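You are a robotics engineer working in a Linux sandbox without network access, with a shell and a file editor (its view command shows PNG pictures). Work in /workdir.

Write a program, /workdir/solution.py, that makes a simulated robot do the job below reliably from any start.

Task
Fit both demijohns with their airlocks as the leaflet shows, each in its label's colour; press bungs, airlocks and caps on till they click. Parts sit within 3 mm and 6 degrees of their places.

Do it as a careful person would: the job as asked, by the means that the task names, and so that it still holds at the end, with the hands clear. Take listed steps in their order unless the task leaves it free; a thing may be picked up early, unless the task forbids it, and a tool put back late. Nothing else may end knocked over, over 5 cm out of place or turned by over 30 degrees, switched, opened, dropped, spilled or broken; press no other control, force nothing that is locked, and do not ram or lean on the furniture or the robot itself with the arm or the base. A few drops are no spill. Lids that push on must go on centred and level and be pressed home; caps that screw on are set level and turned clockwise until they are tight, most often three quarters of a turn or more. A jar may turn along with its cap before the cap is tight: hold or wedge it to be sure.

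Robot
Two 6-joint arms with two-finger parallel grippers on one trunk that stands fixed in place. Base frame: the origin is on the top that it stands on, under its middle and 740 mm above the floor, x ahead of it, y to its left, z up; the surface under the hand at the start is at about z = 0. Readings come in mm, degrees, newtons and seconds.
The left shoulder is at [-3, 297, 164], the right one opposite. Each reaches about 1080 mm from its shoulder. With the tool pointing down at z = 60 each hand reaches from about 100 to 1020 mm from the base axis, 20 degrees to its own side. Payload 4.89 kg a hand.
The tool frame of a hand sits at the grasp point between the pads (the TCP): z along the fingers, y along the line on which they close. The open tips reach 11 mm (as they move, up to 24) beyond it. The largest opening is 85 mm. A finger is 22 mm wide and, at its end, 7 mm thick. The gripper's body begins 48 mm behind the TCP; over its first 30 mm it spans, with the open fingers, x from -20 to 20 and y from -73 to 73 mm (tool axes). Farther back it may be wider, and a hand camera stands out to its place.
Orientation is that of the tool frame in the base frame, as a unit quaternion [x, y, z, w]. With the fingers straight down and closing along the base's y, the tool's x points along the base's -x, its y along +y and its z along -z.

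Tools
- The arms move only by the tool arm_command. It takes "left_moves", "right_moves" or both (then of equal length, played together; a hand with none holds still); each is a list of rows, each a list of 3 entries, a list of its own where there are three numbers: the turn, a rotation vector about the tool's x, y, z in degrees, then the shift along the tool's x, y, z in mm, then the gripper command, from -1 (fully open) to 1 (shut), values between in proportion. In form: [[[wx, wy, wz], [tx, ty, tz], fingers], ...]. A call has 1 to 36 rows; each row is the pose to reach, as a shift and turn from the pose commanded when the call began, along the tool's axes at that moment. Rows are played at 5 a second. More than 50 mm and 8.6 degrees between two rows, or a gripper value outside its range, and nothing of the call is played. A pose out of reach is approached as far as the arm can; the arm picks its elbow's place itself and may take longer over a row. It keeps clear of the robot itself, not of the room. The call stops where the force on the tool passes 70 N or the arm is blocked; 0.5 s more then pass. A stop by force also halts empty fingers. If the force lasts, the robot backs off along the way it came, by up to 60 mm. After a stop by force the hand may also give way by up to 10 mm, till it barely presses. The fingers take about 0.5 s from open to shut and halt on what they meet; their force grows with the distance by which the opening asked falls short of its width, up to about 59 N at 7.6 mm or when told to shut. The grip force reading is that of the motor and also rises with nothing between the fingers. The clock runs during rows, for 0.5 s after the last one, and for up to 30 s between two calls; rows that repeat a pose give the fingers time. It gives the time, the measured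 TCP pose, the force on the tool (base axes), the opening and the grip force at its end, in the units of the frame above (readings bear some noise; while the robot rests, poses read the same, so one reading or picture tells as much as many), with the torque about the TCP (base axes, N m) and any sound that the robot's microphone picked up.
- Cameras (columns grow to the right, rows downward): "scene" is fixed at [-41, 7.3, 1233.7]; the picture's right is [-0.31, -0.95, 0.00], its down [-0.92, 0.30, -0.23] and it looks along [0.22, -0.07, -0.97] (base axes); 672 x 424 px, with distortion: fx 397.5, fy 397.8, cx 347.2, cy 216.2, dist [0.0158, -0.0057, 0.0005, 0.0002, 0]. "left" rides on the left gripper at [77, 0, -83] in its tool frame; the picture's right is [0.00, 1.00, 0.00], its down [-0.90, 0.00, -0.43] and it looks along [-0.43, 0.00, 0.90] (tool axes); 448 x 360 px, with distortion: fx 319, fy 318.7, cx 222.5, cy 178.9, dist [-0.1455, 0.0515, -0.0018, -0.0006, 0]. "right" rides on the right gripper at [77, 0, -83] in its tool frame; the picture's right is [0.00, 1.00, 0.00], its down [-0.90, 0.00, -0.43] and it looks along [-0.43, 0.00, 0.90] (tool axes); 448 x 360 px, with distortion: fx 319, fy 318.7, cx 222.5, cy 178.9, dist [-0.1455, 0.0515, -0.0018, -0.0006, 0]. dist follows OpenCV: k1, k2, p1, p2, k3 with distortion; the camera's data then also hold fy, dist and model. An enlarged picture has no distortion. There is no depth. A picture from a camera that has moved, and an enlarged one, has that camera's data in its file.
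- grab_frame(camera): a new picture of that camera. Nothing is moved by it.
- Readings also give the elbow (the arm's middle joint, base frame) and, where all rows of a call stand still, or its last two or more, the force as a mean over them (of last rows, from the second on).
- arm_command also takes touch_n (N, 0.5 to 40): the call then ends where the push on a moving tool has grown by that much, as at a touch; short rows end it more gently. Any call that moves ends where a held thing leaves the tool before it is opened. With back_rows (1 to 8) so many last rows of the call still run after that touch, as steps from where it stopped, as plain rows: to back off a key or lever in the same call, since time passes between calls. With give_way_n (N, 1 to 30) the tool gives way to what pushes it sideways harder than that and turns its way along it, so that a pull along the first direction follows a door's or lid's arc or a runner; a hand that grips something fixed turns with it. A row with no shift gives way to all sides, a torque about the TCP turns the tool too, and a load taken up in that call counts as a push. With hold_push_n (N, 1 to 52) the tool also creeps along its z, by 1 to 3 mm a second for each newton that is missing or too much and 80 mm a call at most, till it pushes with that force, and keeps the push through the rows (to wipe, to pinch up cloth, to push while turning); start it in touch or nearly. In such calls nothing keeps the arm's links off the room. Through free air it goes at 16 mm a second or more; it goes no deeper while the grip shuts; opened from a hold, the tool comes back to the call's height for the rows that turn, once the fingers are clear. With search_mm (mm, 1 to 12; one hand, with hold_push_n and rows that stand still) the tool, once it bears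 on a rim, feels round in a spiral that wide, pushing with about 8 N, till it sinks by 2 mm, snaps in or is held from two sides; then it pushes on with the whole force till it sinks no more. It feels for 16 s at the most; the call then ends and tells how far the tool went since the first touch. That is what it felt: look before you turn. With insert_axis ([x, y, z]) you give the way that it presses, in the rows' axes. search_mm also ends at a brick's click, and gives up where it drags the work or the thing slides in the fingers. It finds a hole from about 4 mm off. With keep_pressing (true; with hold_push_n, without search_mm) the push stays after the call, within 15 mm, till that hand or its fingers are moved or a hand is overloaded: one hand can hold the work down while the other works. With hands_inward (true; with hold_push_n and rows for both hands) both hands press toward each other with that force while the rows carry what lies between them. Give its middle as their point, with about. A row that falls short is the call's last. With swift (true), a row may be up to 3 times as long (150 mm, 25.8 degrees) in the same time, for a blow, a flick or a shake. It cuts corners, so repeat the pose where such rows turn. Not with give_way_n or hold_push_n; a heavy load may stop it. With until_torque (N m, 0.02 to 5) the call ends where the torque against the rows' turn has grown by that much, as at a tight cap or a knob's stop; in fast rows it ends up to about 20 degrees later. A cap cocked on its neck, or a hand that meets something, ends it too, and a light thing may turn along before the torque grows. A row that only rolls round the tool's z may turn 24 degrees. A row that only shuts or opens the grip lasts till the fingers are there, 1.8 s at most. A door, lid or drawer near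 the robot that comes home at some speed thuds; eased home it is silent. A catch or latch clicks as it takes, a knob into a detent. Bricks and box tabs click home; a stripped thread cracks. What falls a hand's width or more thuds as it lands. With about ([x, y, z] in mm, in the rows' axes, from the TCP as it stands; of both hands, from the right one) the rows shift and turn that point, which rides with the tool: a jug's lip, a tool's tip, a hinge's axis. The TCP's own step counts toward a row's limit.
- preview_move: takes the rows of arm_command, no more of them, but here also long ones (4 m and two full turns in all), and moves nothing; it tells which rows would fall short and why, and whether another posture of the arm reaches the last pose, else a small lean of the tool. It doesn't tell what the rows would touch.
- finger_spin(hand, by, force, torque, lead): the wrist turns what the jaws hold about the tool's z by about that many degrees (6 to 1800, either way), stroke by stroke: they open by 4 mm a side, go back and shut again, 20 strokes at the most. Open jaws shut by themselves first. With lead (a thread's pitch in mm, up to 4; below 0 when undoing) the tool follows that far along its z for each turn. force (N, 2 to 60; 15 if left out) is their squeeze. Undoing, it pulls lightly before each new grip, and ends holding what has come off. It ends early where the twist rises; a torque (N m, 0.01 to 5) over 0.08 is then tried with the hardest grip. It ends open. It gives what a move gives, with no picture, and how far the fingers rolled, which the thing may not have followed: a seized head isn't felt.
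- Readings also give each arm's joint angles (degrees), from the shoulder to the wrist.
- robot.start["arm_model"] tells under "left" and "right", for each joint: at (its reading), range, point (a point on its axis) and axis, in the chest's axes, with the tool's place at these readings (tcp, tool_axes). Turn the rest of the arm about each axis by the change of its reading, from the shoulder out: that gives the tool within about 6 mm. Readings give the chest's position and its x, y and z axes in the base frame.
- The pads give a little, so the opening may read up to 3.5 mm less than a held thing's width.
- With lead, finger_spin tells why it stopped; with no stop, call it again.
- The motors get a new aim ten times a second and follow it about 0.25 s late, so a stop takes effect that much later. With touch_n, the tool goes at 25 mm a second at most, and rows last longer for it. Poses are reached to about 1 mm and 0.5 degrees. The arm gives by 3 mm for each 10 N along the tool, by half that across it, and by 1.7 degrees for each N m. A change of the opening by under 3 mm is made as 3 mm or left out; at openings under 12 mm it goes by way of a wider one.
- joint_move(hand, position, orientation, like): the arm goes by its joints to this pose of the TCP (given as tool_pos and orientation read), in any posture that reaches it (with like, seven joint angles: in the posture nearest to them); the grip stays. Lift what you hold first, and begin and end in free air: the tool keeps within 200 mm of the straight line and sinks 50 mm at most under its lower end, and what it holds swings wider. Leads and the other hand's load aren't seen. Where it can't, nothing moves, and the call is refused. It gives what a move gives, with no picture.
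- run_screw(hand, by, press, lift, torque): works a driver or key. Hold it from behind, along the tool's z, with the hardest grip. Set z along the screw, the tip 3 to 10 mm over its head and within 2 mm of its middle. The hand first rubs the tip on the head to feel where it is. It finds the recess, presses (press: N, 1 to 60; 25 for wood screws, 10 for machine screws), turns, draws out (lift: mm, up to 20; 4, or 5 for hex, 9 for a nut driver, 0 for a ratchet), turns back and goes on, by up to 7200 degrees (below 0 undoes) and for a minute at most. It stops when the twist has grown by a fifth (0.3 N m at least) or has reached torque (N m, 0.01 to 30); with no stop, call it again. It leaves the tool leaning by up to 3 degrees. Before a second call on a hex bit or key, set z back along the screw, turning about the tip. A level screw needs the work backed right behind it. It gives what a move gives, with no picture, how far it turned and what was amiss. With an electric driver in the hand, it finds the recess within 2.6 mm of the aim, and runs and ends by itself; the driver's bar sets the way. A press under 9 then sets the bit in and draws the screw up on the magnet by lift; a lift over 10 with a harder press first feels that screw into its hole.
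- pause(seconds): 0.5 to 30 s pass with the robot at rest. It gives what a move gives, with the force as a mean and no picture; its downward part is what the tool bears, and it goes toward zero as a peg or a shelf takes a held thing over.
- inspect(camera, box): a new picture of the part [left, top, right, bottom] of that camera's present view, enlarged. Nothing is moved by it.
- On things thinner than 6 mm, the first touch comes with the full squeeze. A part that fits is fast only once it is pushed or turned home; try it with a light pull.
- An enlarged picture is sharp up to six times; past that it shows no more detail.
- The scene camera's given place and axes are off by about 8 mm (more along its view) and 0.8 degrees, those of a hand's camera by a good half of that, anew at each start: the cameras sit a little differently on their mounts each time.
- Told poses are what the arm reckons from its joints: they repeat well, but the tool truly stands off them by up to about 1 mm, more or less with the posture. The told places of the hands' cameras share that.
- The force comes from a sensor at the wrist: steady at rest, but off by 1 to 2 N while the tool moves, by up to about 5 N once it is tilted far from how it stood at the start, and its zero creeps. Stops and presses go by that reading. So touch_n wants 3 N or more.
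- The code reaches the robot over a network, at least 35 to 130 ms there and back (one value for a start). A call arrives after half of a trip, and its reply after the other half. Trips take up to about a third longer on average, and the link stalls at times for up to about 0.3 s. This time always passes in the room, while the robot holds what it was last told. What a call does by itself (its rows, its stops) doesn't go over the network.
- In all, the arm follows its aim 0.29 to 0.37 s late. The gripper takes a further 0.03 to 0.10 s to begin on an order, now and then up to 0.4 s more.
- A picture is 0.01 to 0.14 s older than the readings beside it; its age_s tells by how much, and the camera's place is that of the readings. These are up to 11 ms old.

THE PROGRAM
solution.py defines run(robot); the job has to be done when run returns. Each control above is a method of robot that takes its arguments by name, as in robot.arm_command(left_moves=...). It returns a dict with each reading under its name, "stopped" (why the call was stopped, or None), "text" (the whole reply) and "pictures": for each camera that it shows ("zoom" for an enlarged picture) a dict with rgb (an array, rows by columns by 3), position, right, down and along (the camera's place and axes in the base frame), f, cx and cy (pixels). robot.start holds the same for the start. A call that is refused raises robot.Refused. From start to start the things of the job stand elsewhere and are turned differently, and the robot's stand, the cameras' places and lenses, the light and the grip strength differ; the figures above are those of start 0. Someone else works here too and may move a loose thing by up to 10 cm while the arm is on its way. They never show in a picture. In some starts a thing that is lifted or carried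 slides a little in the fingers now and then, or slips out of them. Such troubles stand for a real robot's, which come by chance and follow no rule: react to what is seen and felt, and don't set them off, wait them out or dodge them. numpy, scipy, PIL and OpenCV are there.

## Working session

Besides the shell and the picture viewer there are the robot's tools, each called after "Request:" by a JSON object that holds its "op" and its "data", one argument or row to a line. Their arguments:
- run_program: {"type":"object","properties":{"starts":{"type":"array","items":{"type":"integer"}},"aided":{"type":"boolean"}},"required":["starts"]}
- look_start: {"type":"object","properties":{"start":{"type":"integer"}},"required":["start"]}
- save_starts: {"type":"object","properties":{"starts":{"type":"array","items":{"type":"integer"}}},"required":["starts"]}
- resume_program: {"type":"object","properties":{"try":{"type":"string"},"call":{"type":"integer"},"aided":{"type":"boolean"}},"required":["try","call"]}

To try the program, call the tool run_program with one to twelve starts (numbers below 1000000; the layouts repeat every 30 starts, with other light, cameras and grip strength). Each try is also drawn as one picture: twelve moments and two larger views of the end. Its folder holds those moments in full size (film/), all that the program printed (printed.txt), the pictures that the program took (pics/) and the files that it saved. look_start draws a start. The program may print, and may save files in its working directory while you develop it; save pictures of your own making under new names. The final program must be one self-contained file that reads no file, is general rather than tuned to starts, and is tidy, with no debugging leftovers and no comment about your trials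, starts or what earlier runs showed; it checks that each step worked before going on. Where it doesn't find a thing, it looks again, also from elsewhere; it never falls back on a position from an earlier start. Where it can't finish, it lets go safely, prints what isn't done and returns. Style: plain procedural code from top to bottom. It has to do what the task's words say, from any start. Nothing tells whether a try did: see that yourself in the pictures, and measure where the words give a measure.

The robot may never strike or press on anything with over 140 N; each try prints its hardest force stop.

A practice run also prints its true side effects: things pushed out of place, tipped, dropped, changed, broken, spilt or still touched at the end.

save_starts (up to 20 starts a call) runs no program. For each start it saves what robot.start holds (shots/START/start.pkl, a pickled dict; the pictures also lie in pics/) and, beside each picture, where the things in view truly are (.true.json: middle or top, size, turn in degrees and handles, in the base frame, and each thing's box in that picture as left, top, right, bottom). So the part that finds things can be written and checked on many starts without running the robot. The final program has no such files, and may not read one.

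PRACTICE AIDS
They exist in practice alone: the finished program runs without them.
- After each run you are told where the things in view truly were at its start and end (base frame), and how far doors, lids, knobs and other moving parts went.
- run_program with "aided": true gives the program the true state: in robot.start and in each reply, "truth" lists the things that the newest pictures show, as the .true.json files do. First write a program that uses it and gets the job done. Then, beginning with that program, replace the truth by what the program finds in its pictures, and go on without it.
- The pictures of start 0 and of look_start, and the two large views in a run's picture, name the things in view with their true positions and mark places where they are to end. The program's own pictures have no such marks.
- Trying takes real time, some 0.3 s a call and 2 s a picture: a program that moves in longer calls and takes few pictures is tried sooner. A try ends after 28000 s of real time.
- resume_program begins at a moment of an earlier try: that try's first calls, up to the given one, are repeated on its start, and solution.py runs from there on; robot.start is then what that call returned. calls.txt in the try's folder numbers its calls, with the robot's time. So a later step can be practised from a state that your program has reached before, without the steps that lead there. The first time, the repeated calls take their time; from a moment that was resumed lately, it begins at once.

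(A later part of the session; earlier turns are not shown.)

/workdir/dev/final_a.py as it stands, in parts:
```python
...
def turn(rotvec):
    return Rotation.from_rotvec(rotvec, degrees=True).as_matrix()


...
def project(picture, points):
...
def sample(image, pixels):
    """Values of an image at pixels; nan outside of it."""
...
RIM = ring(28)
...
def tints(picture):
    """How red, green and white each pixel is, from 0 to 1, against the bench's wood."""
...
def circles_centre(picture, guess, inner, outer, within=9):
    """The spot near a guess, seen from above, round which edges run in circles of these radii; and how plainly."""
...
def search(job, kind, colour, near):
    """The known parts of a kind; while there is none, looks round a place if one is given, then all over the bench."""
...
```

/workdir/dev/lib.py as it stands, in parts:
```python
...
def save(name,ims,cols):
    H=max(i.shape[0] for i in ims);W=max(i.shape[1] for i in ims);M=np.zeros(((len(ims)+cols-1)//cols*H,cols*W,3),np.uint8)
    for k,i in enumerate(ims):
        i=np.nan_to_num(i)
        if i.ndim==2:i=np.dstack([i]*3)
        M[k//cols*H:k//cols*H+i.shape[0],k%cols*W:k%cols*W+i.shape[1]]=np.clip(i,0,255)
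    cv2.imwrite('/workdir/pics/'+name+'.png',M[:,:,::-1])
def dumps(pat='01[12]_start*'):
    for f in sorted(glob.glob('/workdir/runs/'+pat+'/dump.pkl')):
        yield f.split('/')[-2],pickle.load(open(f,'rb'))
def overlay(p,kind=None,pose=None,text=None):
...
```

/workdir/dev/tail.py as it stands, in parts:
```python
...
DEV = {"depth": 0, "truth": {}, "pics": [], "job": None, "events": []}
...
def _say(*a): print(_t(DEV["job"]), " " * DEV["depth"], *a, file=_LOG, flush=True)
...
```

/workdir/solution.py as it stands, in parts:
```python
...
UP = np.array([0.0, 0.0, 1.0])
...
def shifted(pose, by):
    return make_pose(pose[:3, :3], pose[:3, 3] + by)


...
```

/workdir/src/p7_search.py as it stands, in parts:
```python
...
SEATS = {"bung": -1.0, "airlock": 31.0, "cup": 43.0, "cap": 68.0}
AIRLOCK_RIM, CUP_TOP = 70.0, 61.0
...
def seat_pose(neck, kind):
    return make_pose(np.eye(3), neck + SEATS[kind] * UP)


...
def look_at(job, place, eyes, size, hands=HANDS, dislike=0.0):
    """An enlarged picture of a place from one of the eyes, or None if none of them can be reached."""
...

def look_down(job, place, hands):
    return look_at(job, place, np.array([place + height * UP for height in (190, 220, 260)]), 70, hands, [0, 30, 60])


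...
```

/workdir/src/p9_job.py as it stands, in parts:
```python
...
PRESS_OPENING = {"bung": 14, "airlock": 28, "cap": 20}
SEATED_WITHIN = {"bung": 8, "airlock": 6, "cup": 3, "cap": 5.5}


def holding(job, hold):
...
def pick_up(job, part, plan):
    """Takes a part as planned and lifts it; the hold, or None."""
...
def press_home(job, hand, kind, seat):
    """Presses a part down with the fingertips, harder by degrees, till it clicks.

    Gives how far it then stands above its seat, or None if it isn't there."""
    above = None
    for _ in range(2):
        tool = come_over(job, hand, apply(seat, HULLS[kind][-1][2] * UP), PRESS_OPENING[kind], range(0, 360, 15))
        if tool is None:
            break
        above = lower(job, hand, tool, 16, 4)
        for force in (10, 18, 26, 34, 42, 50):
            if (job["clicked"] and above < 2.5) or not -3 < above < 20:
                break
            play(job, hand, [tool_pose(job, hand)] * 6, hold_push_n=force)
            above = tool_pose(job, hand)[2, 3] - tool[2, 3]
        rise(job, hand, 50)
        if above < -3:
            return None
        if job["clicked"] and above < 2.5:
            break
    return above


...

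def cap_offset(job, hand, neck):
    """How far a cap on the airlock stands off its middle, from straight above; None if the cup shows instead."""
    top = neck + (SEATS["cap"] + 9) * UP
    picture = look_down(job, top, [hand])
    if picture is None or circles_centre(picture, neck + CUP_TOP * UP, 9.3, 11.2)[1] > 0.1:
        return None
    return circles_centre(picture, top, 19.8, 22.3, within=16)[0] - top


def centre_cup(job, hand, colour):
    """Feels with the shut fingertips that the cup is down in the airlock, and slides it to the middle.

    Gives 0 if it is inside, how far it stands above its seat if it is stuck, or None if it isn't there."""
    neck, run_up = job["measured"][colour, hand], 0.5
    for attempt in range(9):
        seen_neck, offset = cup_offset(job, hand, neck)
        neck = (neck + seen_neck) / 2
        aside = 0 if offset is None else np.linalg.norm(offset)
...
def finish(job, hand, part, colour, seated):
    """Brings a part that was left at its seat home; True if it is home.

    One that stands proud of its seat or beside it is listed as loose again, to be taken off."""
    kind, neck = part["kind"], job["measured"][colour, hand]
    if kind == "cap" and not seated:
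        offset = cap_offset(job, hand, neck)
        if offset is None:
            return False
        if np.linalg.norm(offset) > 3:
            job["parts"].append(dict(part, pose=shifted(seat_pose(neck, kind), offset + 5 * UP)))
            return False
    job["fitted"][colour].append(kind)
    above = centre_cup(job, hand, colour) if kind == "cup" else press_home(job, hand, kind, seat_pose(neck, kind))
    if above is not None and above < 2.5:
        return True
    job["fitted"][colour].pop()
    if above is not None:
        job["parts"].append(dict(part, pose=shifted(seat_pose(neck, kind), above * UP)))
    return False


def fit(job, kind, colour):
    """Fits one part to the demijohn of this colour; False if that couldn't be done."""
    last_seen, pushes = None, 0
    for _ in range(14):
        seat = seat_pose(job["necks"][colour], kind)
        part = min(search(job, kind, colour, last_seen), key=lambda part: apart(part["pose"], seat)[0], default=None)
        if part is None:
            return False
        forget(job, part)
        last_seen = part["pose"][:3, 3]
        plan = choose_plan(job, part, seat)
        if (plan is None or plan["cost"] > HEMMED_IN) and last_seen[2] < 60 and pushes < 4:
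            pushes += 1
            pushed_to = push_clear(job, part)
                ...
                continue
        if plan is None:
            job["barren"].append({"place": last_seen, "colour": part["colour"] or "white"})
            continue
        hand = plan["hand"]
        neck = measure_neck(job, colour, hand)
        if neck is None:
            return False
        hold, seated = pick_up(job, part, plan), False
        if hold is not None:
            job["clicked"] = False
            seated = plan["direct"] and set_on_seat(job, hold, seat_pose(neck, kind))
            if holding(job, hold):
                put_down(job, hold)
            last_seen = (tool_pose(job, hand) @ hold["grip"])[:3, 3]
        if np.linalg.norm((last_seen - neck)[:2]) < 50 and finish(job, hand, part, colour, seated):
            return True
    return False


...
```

```bash
cd /workdir && cp -r src src_v4 && python3 - <<'E'
p='src/p9_job.py'
s=open(p).read()
s=s.replace('''SEATED_WITHIN = {"bung": 8, "airlock": 6, "cup": 3, "cap": 5.5}
''','''SEATED_WITHIN = {"bung": 8, "airlock": 6, "cup": 3, "cap": 5.5}
COCKED_FROM = {"bung": 20, "airlock": 20, "cap": 3}
''')
s=s.replace('''    """Presses a part down with the fingertips, harder by degrees, till it clicks.

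    Gives how far it then stands above its seat, or None if it isn't there."""''','''    """Presses a part down with the fingertips, harder by degrees, till it clicks; one that is cocked only lightly.

    Gives how far it then stands above its seat, or None if it isn't there."""''')
s=s.replace('''            if (job["clicked"] and above < 2.5) or not -3 < above < 20:
                break
''','''            if (job["clicked"] and above < 2.5) or not -3 < above < (COCKED_FROM[kind] if force > 10 else 20):
                break
''')
s=s.replace('''    kind, neck = part["kind"], job["measured"][colour, hand]
    if kind == "cap" and not seated:
        offset = cap_offset(job, hand, neck)
        if offset is None:
            return False
        if np.linalg.norm(offset) > 3:
            job["parts"].append(dict(part, pose=shifted(seat_pose(neck, kind), offset + 5 * UP)))
            return False
    job["fitted"][colour].append(kind)
    above = centre_cup(job, hand, colour) if kind == "cup" else press_home(job, hand, kind, seat_pose(neck, kind))
    if above is not None and above < 2.5:
        return True
    job["fitted"][colour].pop()
    if above is not None:
        job["parts"].append(dict(part, pose=shifted(seat_pose(neck, kind), above * UP)))
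    return False
''','''    kind, neck = part["kind"], job["measured"][colour, hand]
    offset = cap_offset(job, hand, neck) if kind == "cap" and not seated else np.zeros(3)
    if offset is not None and np.linalg.norm(offset) < 3:
        job["fitted"][colour].append(kind)
        above = centre_cup(job, hand, colour) if kind == "cup" else press_home(job, hand, kind, seat_pose(neck, kind))
        if above is not None and above < 2.5:
            return True
        job["fitted"][colour].pop()
        offset = cap_offset(job, hand, neck) if kind == "cap" else None if above is None else above * UP
    if offset is not None:
        job["parts"].append(dict(part, pose=shifted(seat_pose(neck, kind), offset)))
    return False
''')
s=s.replace('''    """How far a cap on the airlock stands off its middle, from straight above; None if the cup shows instead."""''',
'''    """How far a loose cap on the airlock is from its seat, from straight above; None if the cup shows instead."""''')
open(p,'w').write(s)
E
cat dev/stress2.py; sed -n 1,12p src/p7_search.py; cat dev/odd.sh; tail -30 runs/054_start3020/solution.py
```

```text
# ================================================================ DEV ONLY: forced drops
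DEV["srng"] = None; DEV["dropped"] = set()
DROP_CHANCE = {"bung": 0.5, "airlock": 0.0, "cup": 0.4, "cap": 1.0}
_pick_up2 = pick_up
def pick_up(job, part, plan):
    if DEV["srng"] is None: DEV["srng"] = np.random.default_rng(int(abs(job["unlabelled"][0]).sum() * 1000))
    key = (part["kind"], len([c for c in COLOURS if part["kind"] in job["fitted"][c]]))
    DEV["drop"] = None
    if key not in DEV["dropped"]:
        DEV["dropped"].add(key)
        if DEV["srng"].random() < DROP_CHANCE[part["kind"]]:
            DEV["drop"] = ("travel", plan)
    return _pick_up2(job, part, plan)
_play2 = play
def play(job, hand, poses, **options):
    st = DEV.get("stack", []); drop = DEV.get("drop")
    if drop and hand == drop[1]["hand"] and holding(job, drop[1]) and job["opening"][hand] == drop[1]["rule"]["squeeze"] and len(poses) > 4 and (
            (drop[0] == "lift" and st[-1:] == ["follow"]) or (drop[0] == "travel" and st[-1:] == ["travel"])):
        DEV["drop"] = None
        k = int(DEV["srng"].integers(2 if drop[0] == "travel" else min(4, len(poses) - 2), min(len(poses), 30)))
        k = min(len(poses) - int(DEV["srng"].integers(1, 4)), 30)
        seq = (list(poses) + [poses[-1]] * 3)[:k + 2]
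        rows = rows_for(job, hand, seq + [seq[-1]] * 4)
        for r in rows[k:k + 3]: r[2] = float(np.clip(1 - (drop[1]["rule"]["width"] + 10) / 42.5, -1, 1))
        call(job, "arm_command", **{hand + "_moves": rows})
        _say("FORCED DROP", drop[1]["rule"]["kind"], drop[0], k, len(poses), seq[-1][:3, 3], "w", job["reading"][hand + "_grip_width"])
        job["reading"]["stopped"] = "the held thing left the tool"
        return False
    return _play2(job, hand, poses, **options)


# ---------------------------------------------------------------- finding things

SURVEY = np.array([[-14.0, -2, 80, 53, 96, -13], [25, -14, 100, 65, 111, -63], [27, -9, 91, 100, 99, -154],
                   [37, -10, 93, 71, 80, 36], [7, -38, 104, 65, 66, 97]])
UNSEEN = box(make_pose(np.eye(3), [530, 100, 0]), [350, 600, 275])
STEPS = ("bung", "airlock", "cup", "cap")
SEATS = {"bung": -1.0, "airlock": 31.0, "cup": 43.0, "cap": 68.0}
AIRLOCK_RIM, CUP_TOP = 70.0, 61.0
TOP_CIRCLES = {None: (0, 15, 22.5), "bung": (14, 19, 22), "airlock": (70, 15, 19), "cup": (70, 15, 19)}

for d in /workdir/runs/$1_start*; do echo "== $(basename $d) snaps $(grep -c 'snap' $d/log.txt) $(head -1 $d/printed.txt | cut -c1-60) $(grep -o 'VERDICT.*' $d/log.txt)"; grep -E "PUSH|CAPLOOK|FAILED|SHORT|NONE|NOT FOUND|STILL|FAR|SLID|force on|blocked|thud|FORCED|put_down done|press_home None|centre_cup None|note_loose|still_there False" $d/log.txt | sed 1d | grep -v "pick_up NONE" | sed -E 's/ +/ /g; s/\[ /[/g; s/ cpu [0-9.]+//; s/; the commanded.*\[/ [/; s/stopped in row//; s/the held thing left the tool/LEFT/' | cut -c1-${2:-110} | head -${3:-10}; done

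def travel(job, hand, goal, load=None):
    """Takes the arm to these joint angles by a clear way; True if it got there."""
    for own_margin in (3, 12, 24):
        if stands_at(job, hand, goal):
            break
        opening = max(job["opening"][hand], job["reading"][hand + "_grip_width"])
        start = joints_for(hand, tool_pose(job, hand))[0]
        check = checker(job, hand, opening, load)
        way = find_way(hand, start, goal, check, load is not None, own_margin, job["trail"][hand][-8:], job["rng"])
        if way is None:
            break
        job["trail"][hand] += way[1:]
        if not play(job, hand, way_poses(hand, way)) and (load is not None or not lost_hold(job)):
            break
    return stands_at(job, hand, goal)


def reach(job, hand, goal, other_joints=PARKED):
    """Takes the other arm out of the way, to other_joints, and this one to goal."""
    if not travel(job, other_hand(hand), other_joints):
        if not (travel(job, hand, PARKED) and travel(job, other_hand(hand), other_joints)):
            return False
    return travel(job, hand, goal)

def run(robot):
    r=robot.start
    for h in HANDS: print(r[h+"_tool_pos"], r[h+"_orientation"], r[h+"_grip_width"], r[h+"_contact_force"], r[h+"_wrist_torque"])
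    print(r["stopped"])
    for h in HANDS: print([(t["name"],t["centre"],t["tilt"]) for t in robot.grab_frame(camera=h).get("truth",[]) if "red" in t["name"] or "cup" in t["name"]])
```

```bash
cd /workdir && python3 - <<'E'
p='src/p9_job.py'
s=open(p).read()
a=s.index('def cap_offset'); b=s.index('def centre_cup')
s=s[:a]+'''def cap_offset(job, hand, neck):
    """How far a cap that lies loose on the airlock is from its seat, from straight above; None if there is none."""
    top = neck + (SEATS["cap"] + 9) * UP
    picture = look_down(job, top, [hand], 100)
    if picture is None:
        return None
    middle, plainness = circles_centre(picture, top, 19.8, 22.3, within=26)
    cup_shows = circles_centre(picture, neck + CUP_TOP * UP, 9.3, 11.2)[1] > 0.1
    if cup_shows and (plainness < 0.1 or np.linalg.norm(middle - top) < 10):
        return None
    return middle - top + 4 * UP


'''+s[b:]
s=s.replace('''np.linalg.norm(offset) < 3:
        job["fitted"]''','''np.linalg.norm(offset[:2]) < 3:
        job["fitted"]''')
s=s.replace('''        offset = cap_offset(job, hand, neck) if kind == "cap" else None if above is None else above * UP
''','''        offset = None if above is None else above * UP
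        if kind == "cap":
            offset = cap_offset(job, hand, neck)
''')
s=s.replace('''    """Fits one part to the demijohn of this colour; False if that couldn't be done."""
    last_seen, pushes = None, 0
''','''    """Fits one part to the demijohn of this colour; False if that couldn't be done.

    A cap that didn't go on is laid down to be taken afresh, and the cup that it may have shifted is checked again."""
    last_seen, pushes, missed_cap = None, 0, False
''')
s=s.replace('''        hold, seated = pick_up(job, part, plan), False
        if hold is not None:
            job["clicked"] = False
            seated = plan["direct"] and set_on_seat(job, hold, seat_pose(neck, kind))
''','''        if missed_cap and last_seen[2] < 100:
            centre_cup(job, hand, colour)
            missed_cap = False
        hold, seated = pick_up(job, part, plan), False
        if hold is not None:
            job["clicked"] = False
            seated = plan["direct"] and not missed_cap and set_on_seat(job, hold, seat_pose(neck, kind))
''')
s=s.replace('''        if np.linalg.norm((last_seen - neck)[:2]) < 50 and finish(job, hand, part, colour, seated):
            return True
''','''        if np.linalg.norm((last_seen - neck)[:2]) < 50:
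            if finish(job, hand, part, colour, seated):
                return True
            missed_cap = kind == "cap"
''')
open(p,'w').write(s)
p='src/p7_search.py'
s=open(p).read()
s=s.replace('''def look_down(job, place, hands):
    return look_at(job, place, np.array([place + height * UP for height in (190, 220, 260)]), 70, hands, [0, 30, 60])''','''def look_down(job, place, hands, size=70):
    return look_at(job, place, np.array([place + height * UP for height in (190, 220, 260)]), size, hands, [0, 30, 60])''')
open(p,'w').write(s)
E
cat > dev/stress3.py <<'E'

# ================================================================ DEV ONLY: caps set down off their seats
DEV["srng"] = None; DEV["ncap"] = {}
_set3 = set_on_seat
def set_on_seat(job, hold, seat):
    if DEV["srng"] is None: DEV["srng"] = np.random.default_rng(int(abs(job["unlabelled"][0]).sum() * 1000))
    if hold["rule"]["kind"] == "cap":
        c = hold["part"]["colour"]; n = DEV["ncap"][c] = DEV["ncap"].get(c, 0) + 1
        if n <= 2:
            d = turn([0, 0, DEV["srng"].uniform(0, 360)]) @ [DEV["srng"].uniform(3, 5.5), 0, 0]
            _say("FORCED OFFSET", d)
            SEATED_WITHIN["cap"] = 9
            r = _set3(job, hold, shifted(seat, d))
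            SEATED_WITHIN["cap"] = 5.5
            t = [t for t in job["robot"].grab_frame(camera=hold["hand"]).get("truth", []) if t["name"] == c + " airlock cap"]
            _say("FORCED RESULT", r, [(np.array(q["centre"]) - seat[:3, 3], q["tilt"]) for q in t])
            return r
    return _set3(job, hold, seat)
E
sh dev/mk.sh tail.py stress3.py; awk 'length>120' src/*.py; grep -n "def zoom_on" -A14 src/p4_camera.py
```

```text
2065 solution.py
76:def zoom_on(job, hand, place, size):
77-    """An enlarged picture of about size mm around a place."""
78-    lens = dict(job["lens"][hand], pose=tool_pose(job, hand) @ job["mount"][hand] @ job["fix"][hand])
79-    height, width = lens["rgb"].shape[:2]
80-    reach = lens["focal"][0] * size / 2 / np.linalg.norm(place - lens["pose"][:3, 3])
81-    half = np.clip(reach, height / 12, height / 2) * np.array([width / height, 1])
82-    middle = np.clip(project(lens, place), half, [width, height] - half)
83-    return take(job, hand, [int(v) for v in np.r_[middle - half, middle + half]])
84-
85-
86-def level_grid(low, high, step, z):
87-    x, y = np.meshgrid(np.arange(low[0], high[0], step), np.arange(low[1], high[1], step), indexing="ij")
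88-    return np.stack([x, y, np.full(x.shape, float(z))], -1)
89-
90-
```

Request:
{"op": "run_program", "data": {
  "starts": [3020,1,2,3,4,5],
  "aided": true
}}

```text
start 3020: the program ran to its end; ended at 834 s after 374 calls; force stops 0; side effects: none; picture: runs/055_start3020/film.png
truly, at the start (base frame, mm): bubble cup middle [416.0, 240.0, 18.0], turned -1.0 degrees; red bung middle [139.0, 228.0, 15.0], turned 154.0 degrees; red airlock middle [91.0, -261.0, 18.0], turned 83.0 degrees; red airlock cap middle [366.0, 110.0, 6.0], turned 126.0 degrees; green bung middle [313.0, 513.0, 15.0], turned -126.0 degrees; green airlock middle [278.0, -357.0, 18.0], turned -35.0 degrees; green airlock cap middle [461.0, -52.0, 6.0], turned -58.0 degrees; airlock leaflet middle [573.0, 410.0, 133.0], turned -85.0 degrees
truly, at the end (base frame, mm): bubble cup middle [270.0, -5.0, 241.0], turned -101.0 degrees; bubble cup middle [270.0, 166.0, 241.0], turned -15.0 degrees; red bung middle [270.0, 165.0, 197.0], turned 137.0 degrees; red airlock middle [270.0, 165.0, 229.0], turned -117.0 degrees; red airlock cap middle [270.0, 165.0, 266.0], turned 45.0 degrees; green bung middle [270.0, -5.0, 197.0], turned 139.0 degrees; green airlock middle [270.0, -5.0, 229.0], turned -120.0 degrees; green airlock cap middle [270.0, -5.0, 266.0], turned -172.0 degrees; airlock leaflet middle [573.0, 410.0, 133.0], turned -85.0 degrees
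Both demijohns are fitted.
calls 369 pics 105 cpu 59 clock 834.3 MB 721

start 1: the program ran to its end; ended at 624 s after 266 calls; force stops 0; side effects: none; picture: runs/055_start1/film.png
truly, at the start (base frame, mm): bubble cup middle [216.0, 82.0, 18.0], turned 16.0 degrees; bubble cup middle [227.0, -29.0, 18.0], turned 83.0 degrees; red bung middle [426.0, 292.0, 15.0], turned -123.0 degrees; red airlock middle [307.0, -411.0, 18.0], turned 153.0 degrees; red airlock cap middle [207.0, -178.0, 6.0], turned -140.0 degrees; green bung middle [422.0, 190.0, 15.0], turned -153.0 degrees; green airlock middle [398.0, -244.0, 39.0], turned -117.0 degrees; green airlock cap middle [108.0, -197.0, 6.0], turned -59.0 degrees; airlock leaflet middle [621.0, 203.0, 133.0], turned -96.0 degrees; bung block middle [310.0, 190.0, 10.0], turned -90.0 degrees; airlock block middle [310.0, -330.0, 14.0], turned -90.0 degrees
truly, at the end (base frame, mm): bubble cup middle [320.0, -154.0, 241.0], turned 17.0 degrees; bubble cup middle [320.0, 15.0, 241.0], turned 72.0 degrees; red bung middle [320.0, 15.0, 197.0], turned -169.0 degrees; red airlock middle [320.0, 15.0, 229.0], turned -31.0 degrees; red airlock cap middle [323.0, 15.0, 267.0], turned -78.0 degrees; green bung middle [320.0, -155.0, 197.0], turned 165.0 degrees; green airlock middle [320.0, -155.0, 229.0], turned -104.0 degrees; green airlock cap middle [320.0, -155.0, 266.0], turned -89.0 degrees
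Both demijohns are fitted.
calls 263 pics 72 cpu 50 clock 624.4 MB 553

start 2: the program ran to its end; ended at 1274 s after 581 calls; force stops 0; side effects: none; picture: runs/055_start2/film.png
truly, at the start (base frame, mm): bubble cup middle [360.0, 214.0, 18.0], turned 176.0 degrees; bubble cup middle [400.0, 374.0, 18.0], turned 106.0 degrees; red bung middle [326.0, 481.0, 15.0], turned -127.0 degrees; red airlock cap middle [209.0, -410.0, 6.0], turned 117.0 degrees; green bung middle [275.0, 215.0, 16.0], turned 113.0 degrees; green airlock middle [202.0, -83.0, 18.0], turned 143.0 degrees; green airlock cap middle [200.0, -201.0, 6.0], turned 86.0 degrees; airlock leaflet middle [618.0, 304.0, 133.0], turned -103.0 degrees; airlock block middle [310.0, -230.0, 14.0], turned -90.0 degrees; bung block middle [310.0, 290.0, 10.0], turned -90.0 degrees
truly, at the end (base frame, mm): bubble cup middle [320.0, 115.0, 241.0], turned -176.0 degrees; bubble cup middle [320.0, -54.0, 241.0], turned 45.0 degrees; red bung middle [320.0, 115.0, 197.0], turned 165.0 degrees; red airlock middle [320.0, 115.0, 229.0], turned -105.0 degrees; red airlock cap middle [318.0, 116.0, 270.0], turned 44.0 degrees; green bung middle [320.0, -55.0, 197.0], turned 134.0 degrees; green airlock middle [320.0, -55.0, 229.0], turned -150.0 degrees; green airlock cap middle [320.0, -55.0, 266.0], turned 113.0 degrees
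Not done: cap on the red demijohn
calls 576 pics 194 cpu 106 clock 1273.6 MB 781

start 3: the program ran to its end; ended at 1089 s after 488 calls; force stops 0; side effects: none; picture: runs/055_start3/film.png
truly, at the start (base frame, mm): bubble cup middle [177.0, 234.0, 18.0], turned -120.0 degrees; bubble cup middle [168.0, 77.0, 18.0], turned 132.0 degrees; red bung middle [256.0, 427.0, 15.0], turned 114.0 degrees; red airlock middle [383.0, -160.0, 21.0], turned -138.0 degrees; red airlock cap middle [378.0, -372.0, 6.0], turned 165.0 degrees; green bung middle [210.0, 161.0, 15.0], turned -8.0 degrees; green airlock middle [201.0, -11.0, 18.0], turned -15.0 degrees; green airlock cap middle [203.0, -373.0, 6.0], turned 53.0 degrees; airlock leaflet middle [601.0, 317.0, 133.0], turned -69.0 degrees; airlock block middle [310.0, -230.0, 14.0], turned -90.0 degrees; bung block middle [310.0, 290.0, 10.0], turned -90.0 degrees
truly, at the end (base frame, mm): bubble cup middle [319.0, -56.0, 241.0], turned 79.0 degrees; bubble cup middle [319.0, 116.0, 241.0], turned 148.0 degrees; red bung middle [320.0, 115.0, 197.0], turned 44.0 degrees; red airlock middle [320.0, 115.0, 229.0], turned -76.0 degrees; red airlock cap middle [320.0, 115.0, 266.0], turned -161.0 degrees; green bung middle [320.0, -55.0, 197.0], turned -73.0 degrees; green airlock middle [320.0, -55.0, 229.0], turned -43.0 degrees; green airlock cap middle [320.0, -55.0, 266.0], turned -35.0 degrees
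Both demijohns are fitted.
calls 483 pics 140 cpu 70 clock 1088.8 MB 510

start 4: the program ran to its end; ended at 954 s after 408 calls; force stops 0; side effects: none; picture: runs/055_start4/film.png
truly, at the start (base frame, mm): bubble cup middle [186.0, 213.0, 18.0], turned 138.0 degrees; bubble cup middle [453.0, 261.0, 18.0], turned -94.0 degrees; red bung middle [409.0, 430.0, 15.0], turned 78.0 degrees; red airlock middle [449.0, -174.0, 18.0], turned -19.0 degrees; red airlock cap middle [318.0, -323.0, 6.0], turned -140.0 degrees; green bung middle [272.0, 393.0, 15.0], turned -16.0 degrees; airlock leaflet middle [586.0, 306.0, 133.0], turned -91.0 degrees; airlock block middle [310.0, -230.0, 14.0], turned -90.0 degrees; bung block middle [310.0, 290.0, 10.0], turned -90.0 degrees
truly, at the end (base frame, mm): bubble cup middle [321.0, 114.0, 241.0], turned 130.0 degrees; bubble cup middle [320.0, -55.0, 241.0], turned -134.0 degrees; red bung middle [320.0, 115.0, 197.0], turned 26.0 degrees; red airlock middle [320.0, 115.0, 229.0], turned -123.0 degrees; red airlock cap middle [320.0, 115.0, 266.0], turned 105.0 degrees; green bung middle [320.0, -55.0, 197.0], turned 16.0 degrees; green airlock middle [320.0, -55.0, 229.0], turned -1.0 degrees; green airlock cap middle [320.0, -55.0, 266.0], turned -152.0 degrees; airlock leaflet middle [586.0, 306.0, 133.0], turned -91.0 degrees
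Both demijohns are fitted.
calls 403 pics 122 cpu 84 clock 953.9 MB 528

start 5: the program ran to its end; ended at 1040 s after 488 calls; force stops 0; side effects: none; picture: runs/055_start5/film.png
truly, at the start (base frame, mm): bubble cup middle [250.0, 384.0, 18.0], turned -176.0 degrees; bubble cup middle [230.0, 427.0, 18.0], turned 51.0 degrees; red bung middle [441.0, 244.0, 15.0], turned -108.0 degrees; red airlock middle [206.0, -330.0, 18.0], turned 49.0 degrees; red airlock cap middle [438.0, -46.0, 6.0], turned 53.0 degrees; green bung middle [468.0, 36.0, 15.0], turned -158.0 degrees; green airlock middle [313.0, -339.0, 18.0], turned 133.0 degrees; airlock leaflet middle [659.0, 313.0, 133.0], turned -81.0 degrees; airlock block middle [310.0, -230.0, 14.0], turned -90.0 degrees
truly, at the end (base frame, mm): bubble cup middle [320.0, 115.0, 241.0], turned -171.0 degrees; bubble cup middle [320.0, -56.0, 241.0], turned -170.0 degrees; red bung middle [320.0, 115.0, 197.0], turned -106.0 degrees; red airlock middle [320.0, 115.0, 229.0], turned -120.0 degrees; red airlock cap middle [320.0, 115.0, 266.0], turned 139.0 degrees; green bung middle [320.0, -55.0, 197.0], turned -159.0 degrees; green airlock middle [320.0, -55.0, 229.0], turned -61.0 degrees; green airlock cap middle [320.0, -55.0, 266.0], turned 85.0 degrees
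Both demijohns are fitted.
calls 483 pics 142 cpu 70 clock 1040.4 MB 517
```

```bash
cd /workdir; for s in 1 2; do echo "=== $s"; awk '/fit > red cap/{f=1} f' runs/055_start$s/log.txt | grep -vE "has_slid ok|still_there True|mouth|r15$|recognise" | sed -E 's/ +/ /g; s/\[ /[/g; s/ cpu [0-9.]+//' | cut -c1-170 | head -90; done
```

```text
=== 1
[502.6] fit > red cap
[502.6] choose_plan right w42 cost 13.2 direct True grip [3. 0. 20.] pitch -15.0 open 62 lean 15 park -35.0 #205
[524.2] set_fingers GRIP 35 w 41.6 gf 27.0 #211
[527.0] FORCED OFFSET [2.3 3.4 0. ]
[539.1] lower above 7.2 w 41.6 F [0.4, 0.0, 0.5] #219
[542.5] FORCED RESULT True [(array([2.9, 2.8, 3. ]), 16)]
[548.5] lower above 7.0 w 19.5 F [0.4, -0.1, 1.2] #224
[558.3] lower above 1.6 w 19.5 F [0.4, -0.2, 1.2] #229
[571.3] press_home 0.27635740813394705 #236
[571.3] fit === red cap True #236
[571.3] fit > green cap
[571.3] choose_plan right w42 cost 7.1 direct True grip [-3. 0. 20.] pitch 15.0 open 62 lean 15 park -35.0 #236
[583.1] set_fingers GRIP 35 w 41.6 gf 27.1 #241
[585.8] FORCED OFFSET [3.5 2.1 0. ]
[596.1] lower above 7.3 w 41.6 F [0.0, -0.9, 0.4] #249
[599.5] FORCED RESULT True [(array([1.9, 1.7, 4. ]), 15)]
[605.8] lower above 6.7 w 19.5 F [0.3, -0.4, 1.4] #254
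[615.6] lower above 0.7 w 19.5 F [0.1, -0.5, 1.4] #259
[619.4] !! call 261 ['heard: snap']
[621.1] press_home -0.723642591866053 #262
[621.1] fit === green cap True #262
[624.4] VERDICT ['red cap OFF 3.2 tilt 1']
=== 2
[475.2] fit > red cap
[475.2] choose_plan right w42 cost 12.0 direct True grip [7.5 0. 20. ] pitch -30.0 open 62 lean 30 park -35.0 #203
[495.3] set_fingers GRIP 35 w 40.8 gf 30.8 #209
[498.1] FORCED OFFSET [2.6 -4. 0. ]
[514.6] lower above 7.6 w 40.8 F [-0.2, -2.0, 2.2] #218
[518.0] FORCED RESULT True [(array([3.3, -6.2, 4. ]), 20)]
[524.8] lower above 8.8 w 20.0 F [0.6, -0.8, 1.5] #223
[534.2] lower above 8.8 w 20.0 F [0.2, -0.4, 1.2] #228
[537.8] press_home 7.876357408133913 #230
[540.9] circles_centre [321.4 110.1 275. ] d [0.7 -5.1 0. ] plain 0.27 r19.8 #232
[540.9] circles_centre [312.5 116.3 259. ] d [-8.2 1.1 0. ] plain 0.09 r9.3 #232
[540.9] cap_offset CAPLOOK [0.7 -5.1 4. ] #232
[540.9] choose_plan right w42 cost 0.8 direct True grip [0. 0. 18.5] pitch 0.0 open 62 lean 0 park -35.0 #232
[554.2] set_fingers GRIP 35 w 41.6 gf 41.2 #237
[557.0] put_down > 
[569.0] lower above 6.8 w 41.6 F [0.3, -1.1, 0.0] #245
[573.1] put_down done #247
[586.7] choose_plan right w42 cost 1.1 direct True grip [0. 0. 18.5] pitch 0.0 open 62 lean 0 park -35.0 #255
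[593.2] circles_centre [320.9 115.2 268. ] d [0.2 0. 0. ] plain 0.40 r15 #257
[593.2] circles_centre [321. 115.2 259. ] d [0.1 0. 0. ] plain 0.56 r9.3 #257
[593.2] cup_offset [0.1 0. -0. ] err [1. 0.2 0. ] Ttilt 0 #257
[603.1] circles_centre [320.9 115.2 268. ] d [0.1 0. 0. ] plain 0.40 r15 #262
[603.1] circles_centre [321. 115.1 259. ] d [0.1 -0.1 0. ] plain 0.59 r9.3 #262
[603.1] cup_offset [0.1 -0.1 -0. ] err [1. 0.1 0. ] Ttilt 0 #262
[603.1] centre_cup 0.0 #262
[615.5] set_fingers GRIP 35 w 41.6 gf 35.5 #267
[618.3] FORCED OFFSET [-3.7 2.4 0. ]
[629.2] lower above 7.2 w 41.6 F [0.3, -0.8, -0.2] #275
[632.6] FORCED RESULT True [(array([-3.7, 2.8, 3. ]), 15)]
[638.6] lower above 7.0 w 20.4 F [0.8, -0.7, 1.2] #280
[648.2] lower above 6.2 w 20.4 F [0.4, -0.6, 0.7] #285
[651.8] press_home 5.276357408133947 #287
[653.9] circles_centre [317.8 115.7 275. ] d [-2.9 0.5 0. ] plain 0.49 r19.8 #289
[653.9] circles_centre [328.8 109.2 259. ] d [8.1 -6. 0. ] plain 0.10 r9.3 #289
[653.9] cap_offset CAPLOOK None #289
[653.9] look_at NONE [316.8 117.8 20. ] #289
[653.9] look_at NONE [316.8 117.8 20. ] #289
[706.8] note_loose_things spots 45 #311
[801.0] note_loose_things spots 40 #353
[899.9] note_loose_things spots 46 #395
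[1003.9] note_loose_things spots 29 #438
[1003.9] search NOT FOUND #438
[1003.9] fit === red cap False #438
[1003.9] fit > green cap
[1003.9] choose_plan right w42 cost 7.3 direct True grip [0. 0. 18.5] pitch 0.0 open 62 lean 0 park -35.0 #438
[1018.2] set_fingers GRIP 35 w 41.6 gf 36.3 #443
[1021.0] FORCED OFFSET [2.1 4.3 0. ]
[1032.2] lower above 7.5 w 40.8 F [0.2, -0.6, 0.3] #451
[1035.7] FORCED RESULT True [(array([1.6, 3.4, 4. ]), 16)]
[1041.7] lower above 7.7 w 20.0 F [0.6, -1.3, 0.4] #456
[1051.2] lower above 7.4 w 20.0 F [0.6, -1.1, 0.5] #461
[1054.8] press_home 6.476357408133936 #463
[1057.3] circles_centre [321.3 -51.4 275. ] d [1.9 3. 0. ] plain 0.34 r19.8 #465
[1057.3] circles_centre [311.4 -57.6 259. ] d [-8. -3.2 0. ] plain 0.04 r9.3 #465
[1057.3] cap_offset CAPLOOK [1.9 3. 4. ] #465
[1057.3] choose_plan right w42 cost 1.0 direct True grip [0. 0. 18.5] pitch 0.0 open 62 lean 0 park -35.0 #465
[1069.6] set_fingers GRIP 35 w 41.2 gf 32.0 #470
[1072.5] put_down > 
[1084.0] lower above 3.8 w 41.2 F [-0.1, -1.5, -0.3] #478
[1088.2] put_down done #480
[1101.3] choose_plan right w42 cost 1.2 direct True grip [0. 0. 18.5] pitch 0.0 open 62 lean 0 park -35.0 #488
[1106.1] circles_centre [319.2 -54.9 268. ] d [-0.2 -0.5 0. ] plain 0.61 r15 #490
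[1106.1] circles_centre [318.6 -53.6 259. ] d [-0.6 1.3 0. ] plain 0.18 r9.3 #490
[1106.1] cup_offset [-0.6 1.3 -0. ] err [-1.4 0.4 0. ] Ttilt 0 #490
[1115.7] circles_centre [319.3 -54.8 268. ] d [0. -0.2 0. ] plain 0.60 r15 #495
[1115.7] circles_centre [318.6 -53.7 259. ] d [-0.7 1.1 0. ] plain 0.17 r9.3 #495
[1115.7] cup_offset [-0.7 1.1 -0. ] err [-1.4 0.3 0. ] Ttilt 0 #495
[1115.7] centre_cup 0.0 #495
[1126.5] set_fingers GRIP 35 w 41.2 gf 31.0 #500
[1129.2] FORCED OFFSET [1.8 -4. 0. ]
[1139.3] lower above 7.7 w 41.2 F [0.4, -0.8, -0.4] #508
[1142.8] FORCED RESULT True [(array([2.6, -5.6, 4. ]), 17)]
[1148.8] lower above 7.3 w 20.4 F [0.6, -0.4, 1.2] #513
[1158.2] lower above 6.9 w 20.0 F [0.4, -0.4, 0.8] #518
[1161.8] press_home 6.176357408133924 #520
[1164.3] circles_centre [319.7 -57.8 275. ] d [0.3 -3.4 0. ] plain 0.14 r19.8 #522
[1164.3] circles_centre [313.7 -50.1 259. ] d [-5.7 4.3 0. ] plain 0.09 r9.3 #522
[1164.3] cap_offset CAPLOOK [0.3 -3.4 4. ] #522
[1164.3] choose_plan right w42 cost 0.8 direct True grip [0. 0. 18.5] pitch 0.0 open 62 lean 0 park -35.0 #522
[1176.9] set_fingers GRIP 35 w 41.2 gf 31.3 #527
[1179.9] put_down > 
[1191.6] lower above 1.7 w 40.8 F [0.3, -1.0, -0.4] #535
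[1195.8] put_down done #537
[1209.1] choose_plan right w42 cost 1.0 direct True grip [0. 0. 18.5] pitch 0.0 open 62 lean 0 park -35.0 #545
[1214.6] circles_centre [320.7 -54.5 268. ] d [1.3 -0.1 0. ] plain 0.46 r15 #547
[1214.6] circles_centre [320.4 -53.7 259. ] d [-0.3 0.8 0. ] plain 0.72 r9.3 #547
[1214.6] cup_offset [-0.3 0.8 -0. ] err [0.4 0.3 0. ] Ttilt 0 #547
[1224.2] circles_centre [320.6 -54.4 268. ] d [0.6 0. 0. ] plain 0.44 r15 #552
[1224.2] circles_centre [320.2 -53.6 259. ] d [-0.4 0.8 0. ] plain 0.64 r9.3 #552
[1224.2] cup_offset [-0.4 0.8 -0. ] err [0.2 0.4 0. ] Ttilt 0 #552
```

```bash
cd /workdir && python3 - <<'E'
import glob,re,collections
cnt=collections.Counter(); odd=[]
for f in sorted(glob.glob('runs/0[2-5]*/log.txt')):
    L=open(f).read().splitlines()
    cur=None; snap=False
    verdict=[l for l in L if 'VERDICT' in l]
    for l in L:
        m=re.search(r'fit > (\w+) (\w+)',l)
        if m: cur=m.groups(); snap=False; last=None
        if 'snap' in l or 'click' in l: snap=True
        m=re.search(r'press_home ([-\d.]+)',l)
        if m: last=float(m.group(1))
        m=re.search(r'fit === (\w+) (\w+) True',l)
        if m and m.group(2)!='cup':
            cnt[m.group(2),snap]+=1
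            if not snap: odd.append((f,cur,last,verdict[0][-50:] if verdict else None))
print(cnt)
for o in odd: print(o)
E
grep -h -E "r19.8|r9.3" runs/055_start*/log.txt | grep -A1 r19.8 | grep -v '^--' | paste - - | sed -E 's/ +/ /g; s/\[ /[/g; s/ cpu [0-9.]+//g; s/circles_centre \[[^]]*\]//g' | cut -c1-150
for s in 3020 3 4 5; do echo "== $s"; grep -E "FORCED RESULT|press_home|CAPLOOK|VERDICT|fit === .* cap" runs/055_start$s/log.txt | awk '/FORCED/{f=1} f' | sed -E 's/ +/ /g; s/ cpu [0-9.]+//' | cut -c1-100; done
```

```text
Counter({('bung', True): 236, ('airlock', True): 227, ('cap', True): 205, ('cap', False): 2})
('runs/036_start96/log.txt', ('green', 'cap'), -1.623642591866087, None)
('runs/055_start1/log.txt', ('red', 'cap'), 0.27635740813394705, "[ 624.4]  VERDICT ['red cap OFF 3.2 tilt 1']")
[540.9]  d [0.7 -5.1 0. ] plain 0.27 r19.8 #232	[540.9]  d [-8.2 1.1 0. ] plain 0.09 r9.3 #232
[653.9]  d [-2.9 0.5 0. ] plain 0.49 r19.8 #289	[653.9]  d [8.1 -6. 0. ] plain 0.10 r9.3 #289
[1057.3]  d [1.9 3. 0. ] plain 0.34 r19.8 #465	[1057.3]  d [-8. -3.2 0. ] plain 0.04 r9.3 #465
[1164.3]  d [0.3 -3.4 0. ] plain 0.14 r19.8 #522	[1164.3]  d [-5.7 4.3 0. ] plain 0.09 r9.3 #522
[593.5]  d [-3.3 -1.1 0. ] plain 0.47 r19.8 #237	[593.5]  d [9.6 3.3 0. ] plain 0.06 r9.3 #237
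[704.4]  d [-2.3 2.7 0. ] plain 0.58 r19.8 #294	[704.4]  d [0.8 -9.3 0. ] plain 0.10 r9.3 #294
[864.2]  d [-2.4 -2.1 0. ] plain 0.18 r19.8 #372	[864.2]  d [1.1 8.2 0. ] plain 0.06 r9.3 #372
[976.6]  d [4.8 -0.2 0. ] plain 0.21 r19.8 #429	[976.6]  d [-6.3 -5.7 0. ] plain 0.03 r9.3 #429
[576.2]  d [4.2 -6.2 0. ] plain 0.14 r19.8 #239	[576.2]  d [-7.3 1.7 0. ] plain 0.08 r9.3 #239
[730.0]  d [2.1 4.4 0. ] plain 0.19 r19.8 #317	[730.0]  d [-9.6 1.6 0. ] plain 0.09 r9.3 #317
[589.4]  d [-3.5 -1. 0. ] plain 0.54 r19.8 #240	[589.4]  d [6.8 -7.4 0. ] plain 0.07 r9.3 #240
[746.7]  d [3.9 -0.8 0. ] plain 0.15 r19.8 #318	[746.7]  d [3. 1. 0.] plain 0.93 r9.3 #318
[554.0]  d [4.2 -0.3 0. ] plain 0.54 r19.8 #237	[554.0]  d [-4.7 4. 0. ] plain 0.10 r9.3 #237
[667.3]  d [4.1 -0.7 0. ] plain 0.67 r19.8 #294	[667.3]  d [-7.7 -5.3 0. ] plain 0.05 r9.3 #294
[822.6]  d [-4.7 -0. 0. ] plain 0.22 r19.8 #373	[822.6]  d [5. 3.7 0. ] plain 0.09 r9.3 #373
[933.7]  d [-1.2 -3.1 0. ] plain 0.15 r19.8 #430	[933.7]  d [-1.9 7.4 0. ] plain 0.07 r9.3 #430
== 3020
[ 554.4] FORCED RESULT True [(array([ 4.9, -5.5, 3. ]), 22)]
[ 573.4] press_home 8.976357408133936 #237
[ 576.2] cap_offset CAPLOOK [ 4.2 -6.2 4. ] #239
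[ 667.4] FORCED RESULT True [(array([-1.1, 0.5, 1. ]), 0)]
[ 679.2] press_home 0.1763574081339243 #290
[ 679.2] fit === red cap True #290
[ 707.7] FORCED RESULT True [(array([1.3, 3. , 3. ]), 16)]
[ 726.4] press_home 7.676357408133924 #315
[ 730.0] cap_offset CAPLOOK [2.1 4.4 4. ] #317
[ 818.3] FORCED RESULT True [(array([ 0.3, -1. , 1. ]), 0)]
[ 830.2] press_home 0.27635740813394705 #368
[ 830.2] fit === green cap True #368
[ 834.3] VERDICT all within
== 3
[ 570.8] FORCED RESULT True [(array([-5.7, -2.8, 4. ]), 18)]
[ 590.3] press_home 7.476357408133936 #235
[ 593.5] cap_offset CAPLOOK [-3.3 -1.1 4. ] #237
[ 682.3] FORCED RESULT True [(array([-2.7, 3.2, 4. ]), 15)]
[ 702.0] press_home 6.776357408133947 #292
[ 704.4] cap_offset CAPLOOK [-2.3 2.7 4. ] #294
[ 806.8] press_home 0.07635740813390157 #345
[ 806.8] fit === red cap True #345
[ 840.9] FORCED RESULT True [(array([-4.4, -1.9, 3. ]), 17)]
[ 861.0] press_home 6.676357408133924 #370
[ 864.2] cap_offset CAPLOOK [-2.4 -2.1 4. ] #372
[ 955.0] FORCED RESULT True [(array([ 4.6, -0.9, 3. ]), 15)]
[ 974.2] press_home 7.076357408133902 #427
[ 976.6] cap_offset CAPLOOK [ 4.8 -0.2 4. ] #429
[1085.0] press_home -0.12364259186608706 #482
[1085.0] fit === green cap True #482
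[1088.8] VERDICT all within
== 4
[ 566.8] FORCED RESULT True [(array([-5.7, -1.8, 4. ]), 17)]
[ 586.6] press_home 6.776357408133947 #238
[ 589.4] cap_offset CAPLOOK [-3.5 -1. 4. ] #240
[ 678.6] FORCED RESULT True [(array([-0.7, 0.2, 1. ]), 0)]
[ 690.9] press_home -0.3236425918660757 #291
[ 690.9] fit === red cap True #291
[ 724.2] FORCED RESULT True [(array([-3.3, -1.9, 4. ]), 16)]
[ 743.9] press_home None #316
[ 746.7] cap_offset CAPLOOK None #318
[ 934.9] FORCED RESULT True [(array([ 3.7, -0.9, 3. ]), 13)]
[ 950.1] press_home -0.42364259186609843 #402
[ 950.1] fit === green cap True #402
[ 953.9] VERDICT all within
== 5
[ 532.7] FORCED RESULT True [(array([6. , 1.1, 4. ]), 17)]
[ 551.8] press_home 7.076357408133902 #235
[ 554.0] cap_offset CAPLOOK [ 4.2 -0.3 4. ] #237
[ 645.8] FORCED RESULT True [(array([ 6. , -2.9, 4. ]), 17)]
[ 664.7] press_home 6.876357408133913 #292
[ 667.3] cap_offset CAPLOOK [ 4.1 -0.7 4. ] #294
[ 769.4] press_home -0.3236425918660757 #346
[ 769.4] fit === red cap True #346
[ 801.2] FORCED RESULT True [(array([-3.7, -1.5, 4. ]), 17)]
[ 820.4] press_home 7.076357408133902 #371
[ 822.6] cap_offset CAPLOOK [-4.7 -0. 4. ] #373
[ 912.2] FORCED RESULT True [(array([-0.7, -4.5, 4. ]), 18)]
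[ 931.3] press_home 7.076357408133902 #428
[ 933.7] cap_offset CAPLOOK [-1.2 -3.1 4. ] #430
[1036.0] press_home -0.3236425918660757 #482
[1036.0] fit === green cap True #482
[1040.4] VERDICT all within
```

```bash
cd /workdir && awk '/fit > green cap/{f=1} f' runs/036_start96/log.txt | sed -E 's/ +/ /g; s/\[ /[/g; s/ cpu [0-9.]+//' | cut -c1-170 | head -40; cat runs/036_start96/printed.txt | head; cat dev/lib.py | head -40; grep -n "def sample" -A12 src/p4_camera.py
```

```text
[688.9] fit > green cap
[688.9] choose_plan right w42 cost 7.9 direct True grip [-3. 0. 20.] pitch 15.0 open 62 lean 15 park -35.0 #288
[700.3] still_there True [295.9 -419.4 6. ] tilt 0 hd 0 m 0.91/1461 err [0.9 -0.4 0. ] Ttilt 0 #290
[706.5] still_there True [295.9 -419.4 6. ] tilt 0 hd 0 m 0.87/1564 err [0.9 -0.4 0. ] Ttilt 0 #292
[708.7] set_fingers GRIP 35 w 41.3 gf 41.8 #293
[708.7] has_slid ok gain 0.00 [-3.9 -0. 20.2] pitch 15.5 w 41.3 tilt 0 err [0.3 -0. 0. ] Ttilt 0 #294
[712.4] has_slid ok gain 0.00 [-3.9 -0. 20.2] pitch 15.5 w 41.3 tilt 1 err [0.6 -0.7 0.1] Ttilt 1 #296
[725.6] FORCED DROP cap travel 11 12 [321.7 -156.8 361.5] w 35.3
[741.8] lower above 3.4 w 19.9 F [1.0, 0.3, 0.1] #300
[858.6] !! call 307 stopped in row 4 (right hand): the held thing left the tool; the commanded pose is now the measured one []
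[867.8] lower above -1.0 w 17.8 F [1.4, -1.0, 2.8] #311
[882.4] !! call 318 stopped in row 4 (right hand): the held thing left the tool; the commanded pose is now the measured one []
[884.0] press_home -1.623642591866087 #319
[884.0] fit === green cap True #319
Both demijohns are fitted.
calls 320 pics 96 cpu 84 clock 887.4
import glob,pickle,json,sys,time
for f in sorted(glob.glob('/workdir/src/p[0-9]*.py')): exec(compile(open(f).read(),f,'exec'))
np.set_printoptions(precision=2,suppress=True,linewidth=170)
a=np.radians(25.46)
CAM=make_pose(np.c_[[0,1,0],[-np.cos(a),0,-np.sin(a)],[-np.sin(a),0,np.cos(a)]],[77.9,0,-82.7])
def save(name,ims,cols):
    H=max(i.shape[0] for i in ims);W=max(i.shape[1] for i in ims);M=np.zeros(((len(ims)+cols-1)//cols*H,cols*W,3),np.uint8)
    for k,i in enumerate(ims):
        i=np.nan_to_num(i)
        if i.ndim==2:i=np.dstack([i]*3)
        M[k//cols*H:k//cols*H+i.shape[0],k%cols*W:k%cols*W+i.shape[1]]=np.clip(i,0,255)
    cv2.imwrite('/workdir/pics/'+name+'.png',M[:,:,::-1])
def dumps(pat='01[12]_start*'):
    for f in sorted(glob.glob('/workdir/runs/'+pat+'/dump.pkl')):
        yield f.split('/')[-2],pickle.load(open(f,'rb'))
def overlay(p,kind=None,pose=None,text=None):
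    im=p['rgb'].copy()
    if kind is None and 'fit' in p: kind,_,pose=p['fit']
    if kind is not None:
        for m,c in zip(draw_part(p,kind,pose),((0,255,255),(255,0,255))):
            cv2.drawContours(im,cv2.findContours((m>60).astype(np.uint8),cv2.RETR_LIST,cv2.CHAIN_APPROX_NONE)[0],-1,c,1)
    for c,i,o in p.get('circles',[]):
        for r in (i,o): cv2.polylines(im,[np.round(project(p,c+r*ring(60))*16).astype(np.int32)],True,(0,255,255),1,cv2.LINE_AA,4)
    cv2.putText(im,text or str(p.get('n','')),(4,16),0,0.55,(0,0,0),3);cv2.putText(im,text or str(p.get('n','')),(4,16),0,0.55,(255,255,0),1)
    return im
def load(run):
    d=pickle.load(open(glob.glob(f'/workdir/runs/{run}/dump.pkl')[0],'rb'));d['by']={p['n']:p for p in d['pics']};return d
def fake(job,left=PARKED,right=PARKED):
    job.setdefault('wall',750.)
    job['reading']={}
    for h,q in zip(HANDS,(left,right)):
        T=skeleton(h,q)[0][0]
        job['reading'].update({h+'_joint angles':np.insert(q,2,0),h+'_tool_pos':T[:3,3],h+'_orientation':Rotation.from_matrix(T[:3,:3]).as_quat(),h+'_grip_width':85})
    return job
45:def sample(image, pixels):
46-    """Values of an image at pixels; nan outside of it."""
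47-    rows = np.asarray(pixels, np.float32).reshape(-1, 2)
48-    image = np.asarray(image, np.float32)
49-    padded = np.resize(rows, (-(-len(rows) // 1000), 1000, 2))
50-    values = cv2.remap(image, padded, None, cv2.INTER_LINEAR, borderValue=(np.nan,) * 4)
51-    return values.reshape((-1,) + image.shape[2:])[:len(rows)].reshape(np.shape(pixels)[:-1] + image.shape[2:])
52-
53-
54-def disc(diameter):
55-    return cv2.getStructuringElement(cv2.MORPH_ELLIPSE, (int(diameter) | 1,) * 2)
56-
57-
```

```bash
cd /workdir && grep -l "CAPLOOK" runs/*/log.txt | tr '\n' ' '; ls runs/*/dump.pkl | wc -l; df -h /workdir | tail -1
```

```text
runs/037_start101/log.txt runs/037_start94/log.txt runs/037_start96/log.txt runs/037_start98/log.txt runs/038_start103/log.txt runs/038_start104/log.txt runs/038_start105/log.txt runs/038_start106/log.txt runs/038_start96/log.txt runs/055_start2/log.txt runs/055_start3/log.txt runs/055_start3020/log.txt runs/055_start4/log.txt runs/055_start5/log.txt 159
/dev/vda        252G   14G   68G  17% /
```

```bash
cd /workdir && cat > dev/capl.py <<'E'
exec(open('/workdir/dev/lib.py').read())
ims=[]
for pat in ('037_start*','038_start*','055_start*'):
  for name,d in dumps(pat):
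    for p in d['pics']:
        if 'cap_offset' in p['ctx'] and 'circles' in p:
            cup=[c for c in p['circles'] if c[1]==9.3][0][0]
            necks=d['job']['necks']; col=min(necks,key=lambda c:np.linalg.norm((necks[c]-cup)[:2]))
            neck=d['job']['measured'][col,p['hand']]
            top=neck+77*UP
            mid,pl=circles_centre(p,top,19.8,22.3,within=26)
            cp=circles_centre(p,neck+61*UP,9.3,11.2)[1]
            sh=np.nanmean(sample(tints(p)[col],project(p,mid+np.vstack([RIM*r for r in (4,10,18)]))))
            t=[q for q in (p['truth'] or []) if q['name']==col+' airlock cap']
            print(name,p['n'],col,(mid-top)[:2],f'cap {pl:.2f} cup {cp:.2f} share {sh:.2f}',[(np.array(q['centre'])-neck-68*UP,q['tilt']) for q in t])
            ims.append(cv2.resize(overlay(p,text=f'{name[4:]} {sh:.2f}'),(224,180),interpolation=cv2.INTER_AREA))
save('a',ims,7)
E
python3 dev/capl.py
```

```text
Traceback (most recent call last):
  File "/workdir/dev/capl.py", line 7, in <module>
    cup=[c for c in p['circles'] if c[1]==9.3][0][0]
        ~~~~~~~~~~~~~~~~~~~~~~~~~~~~~~~~~~~~~~^^^
IndexError: list index out of range
```

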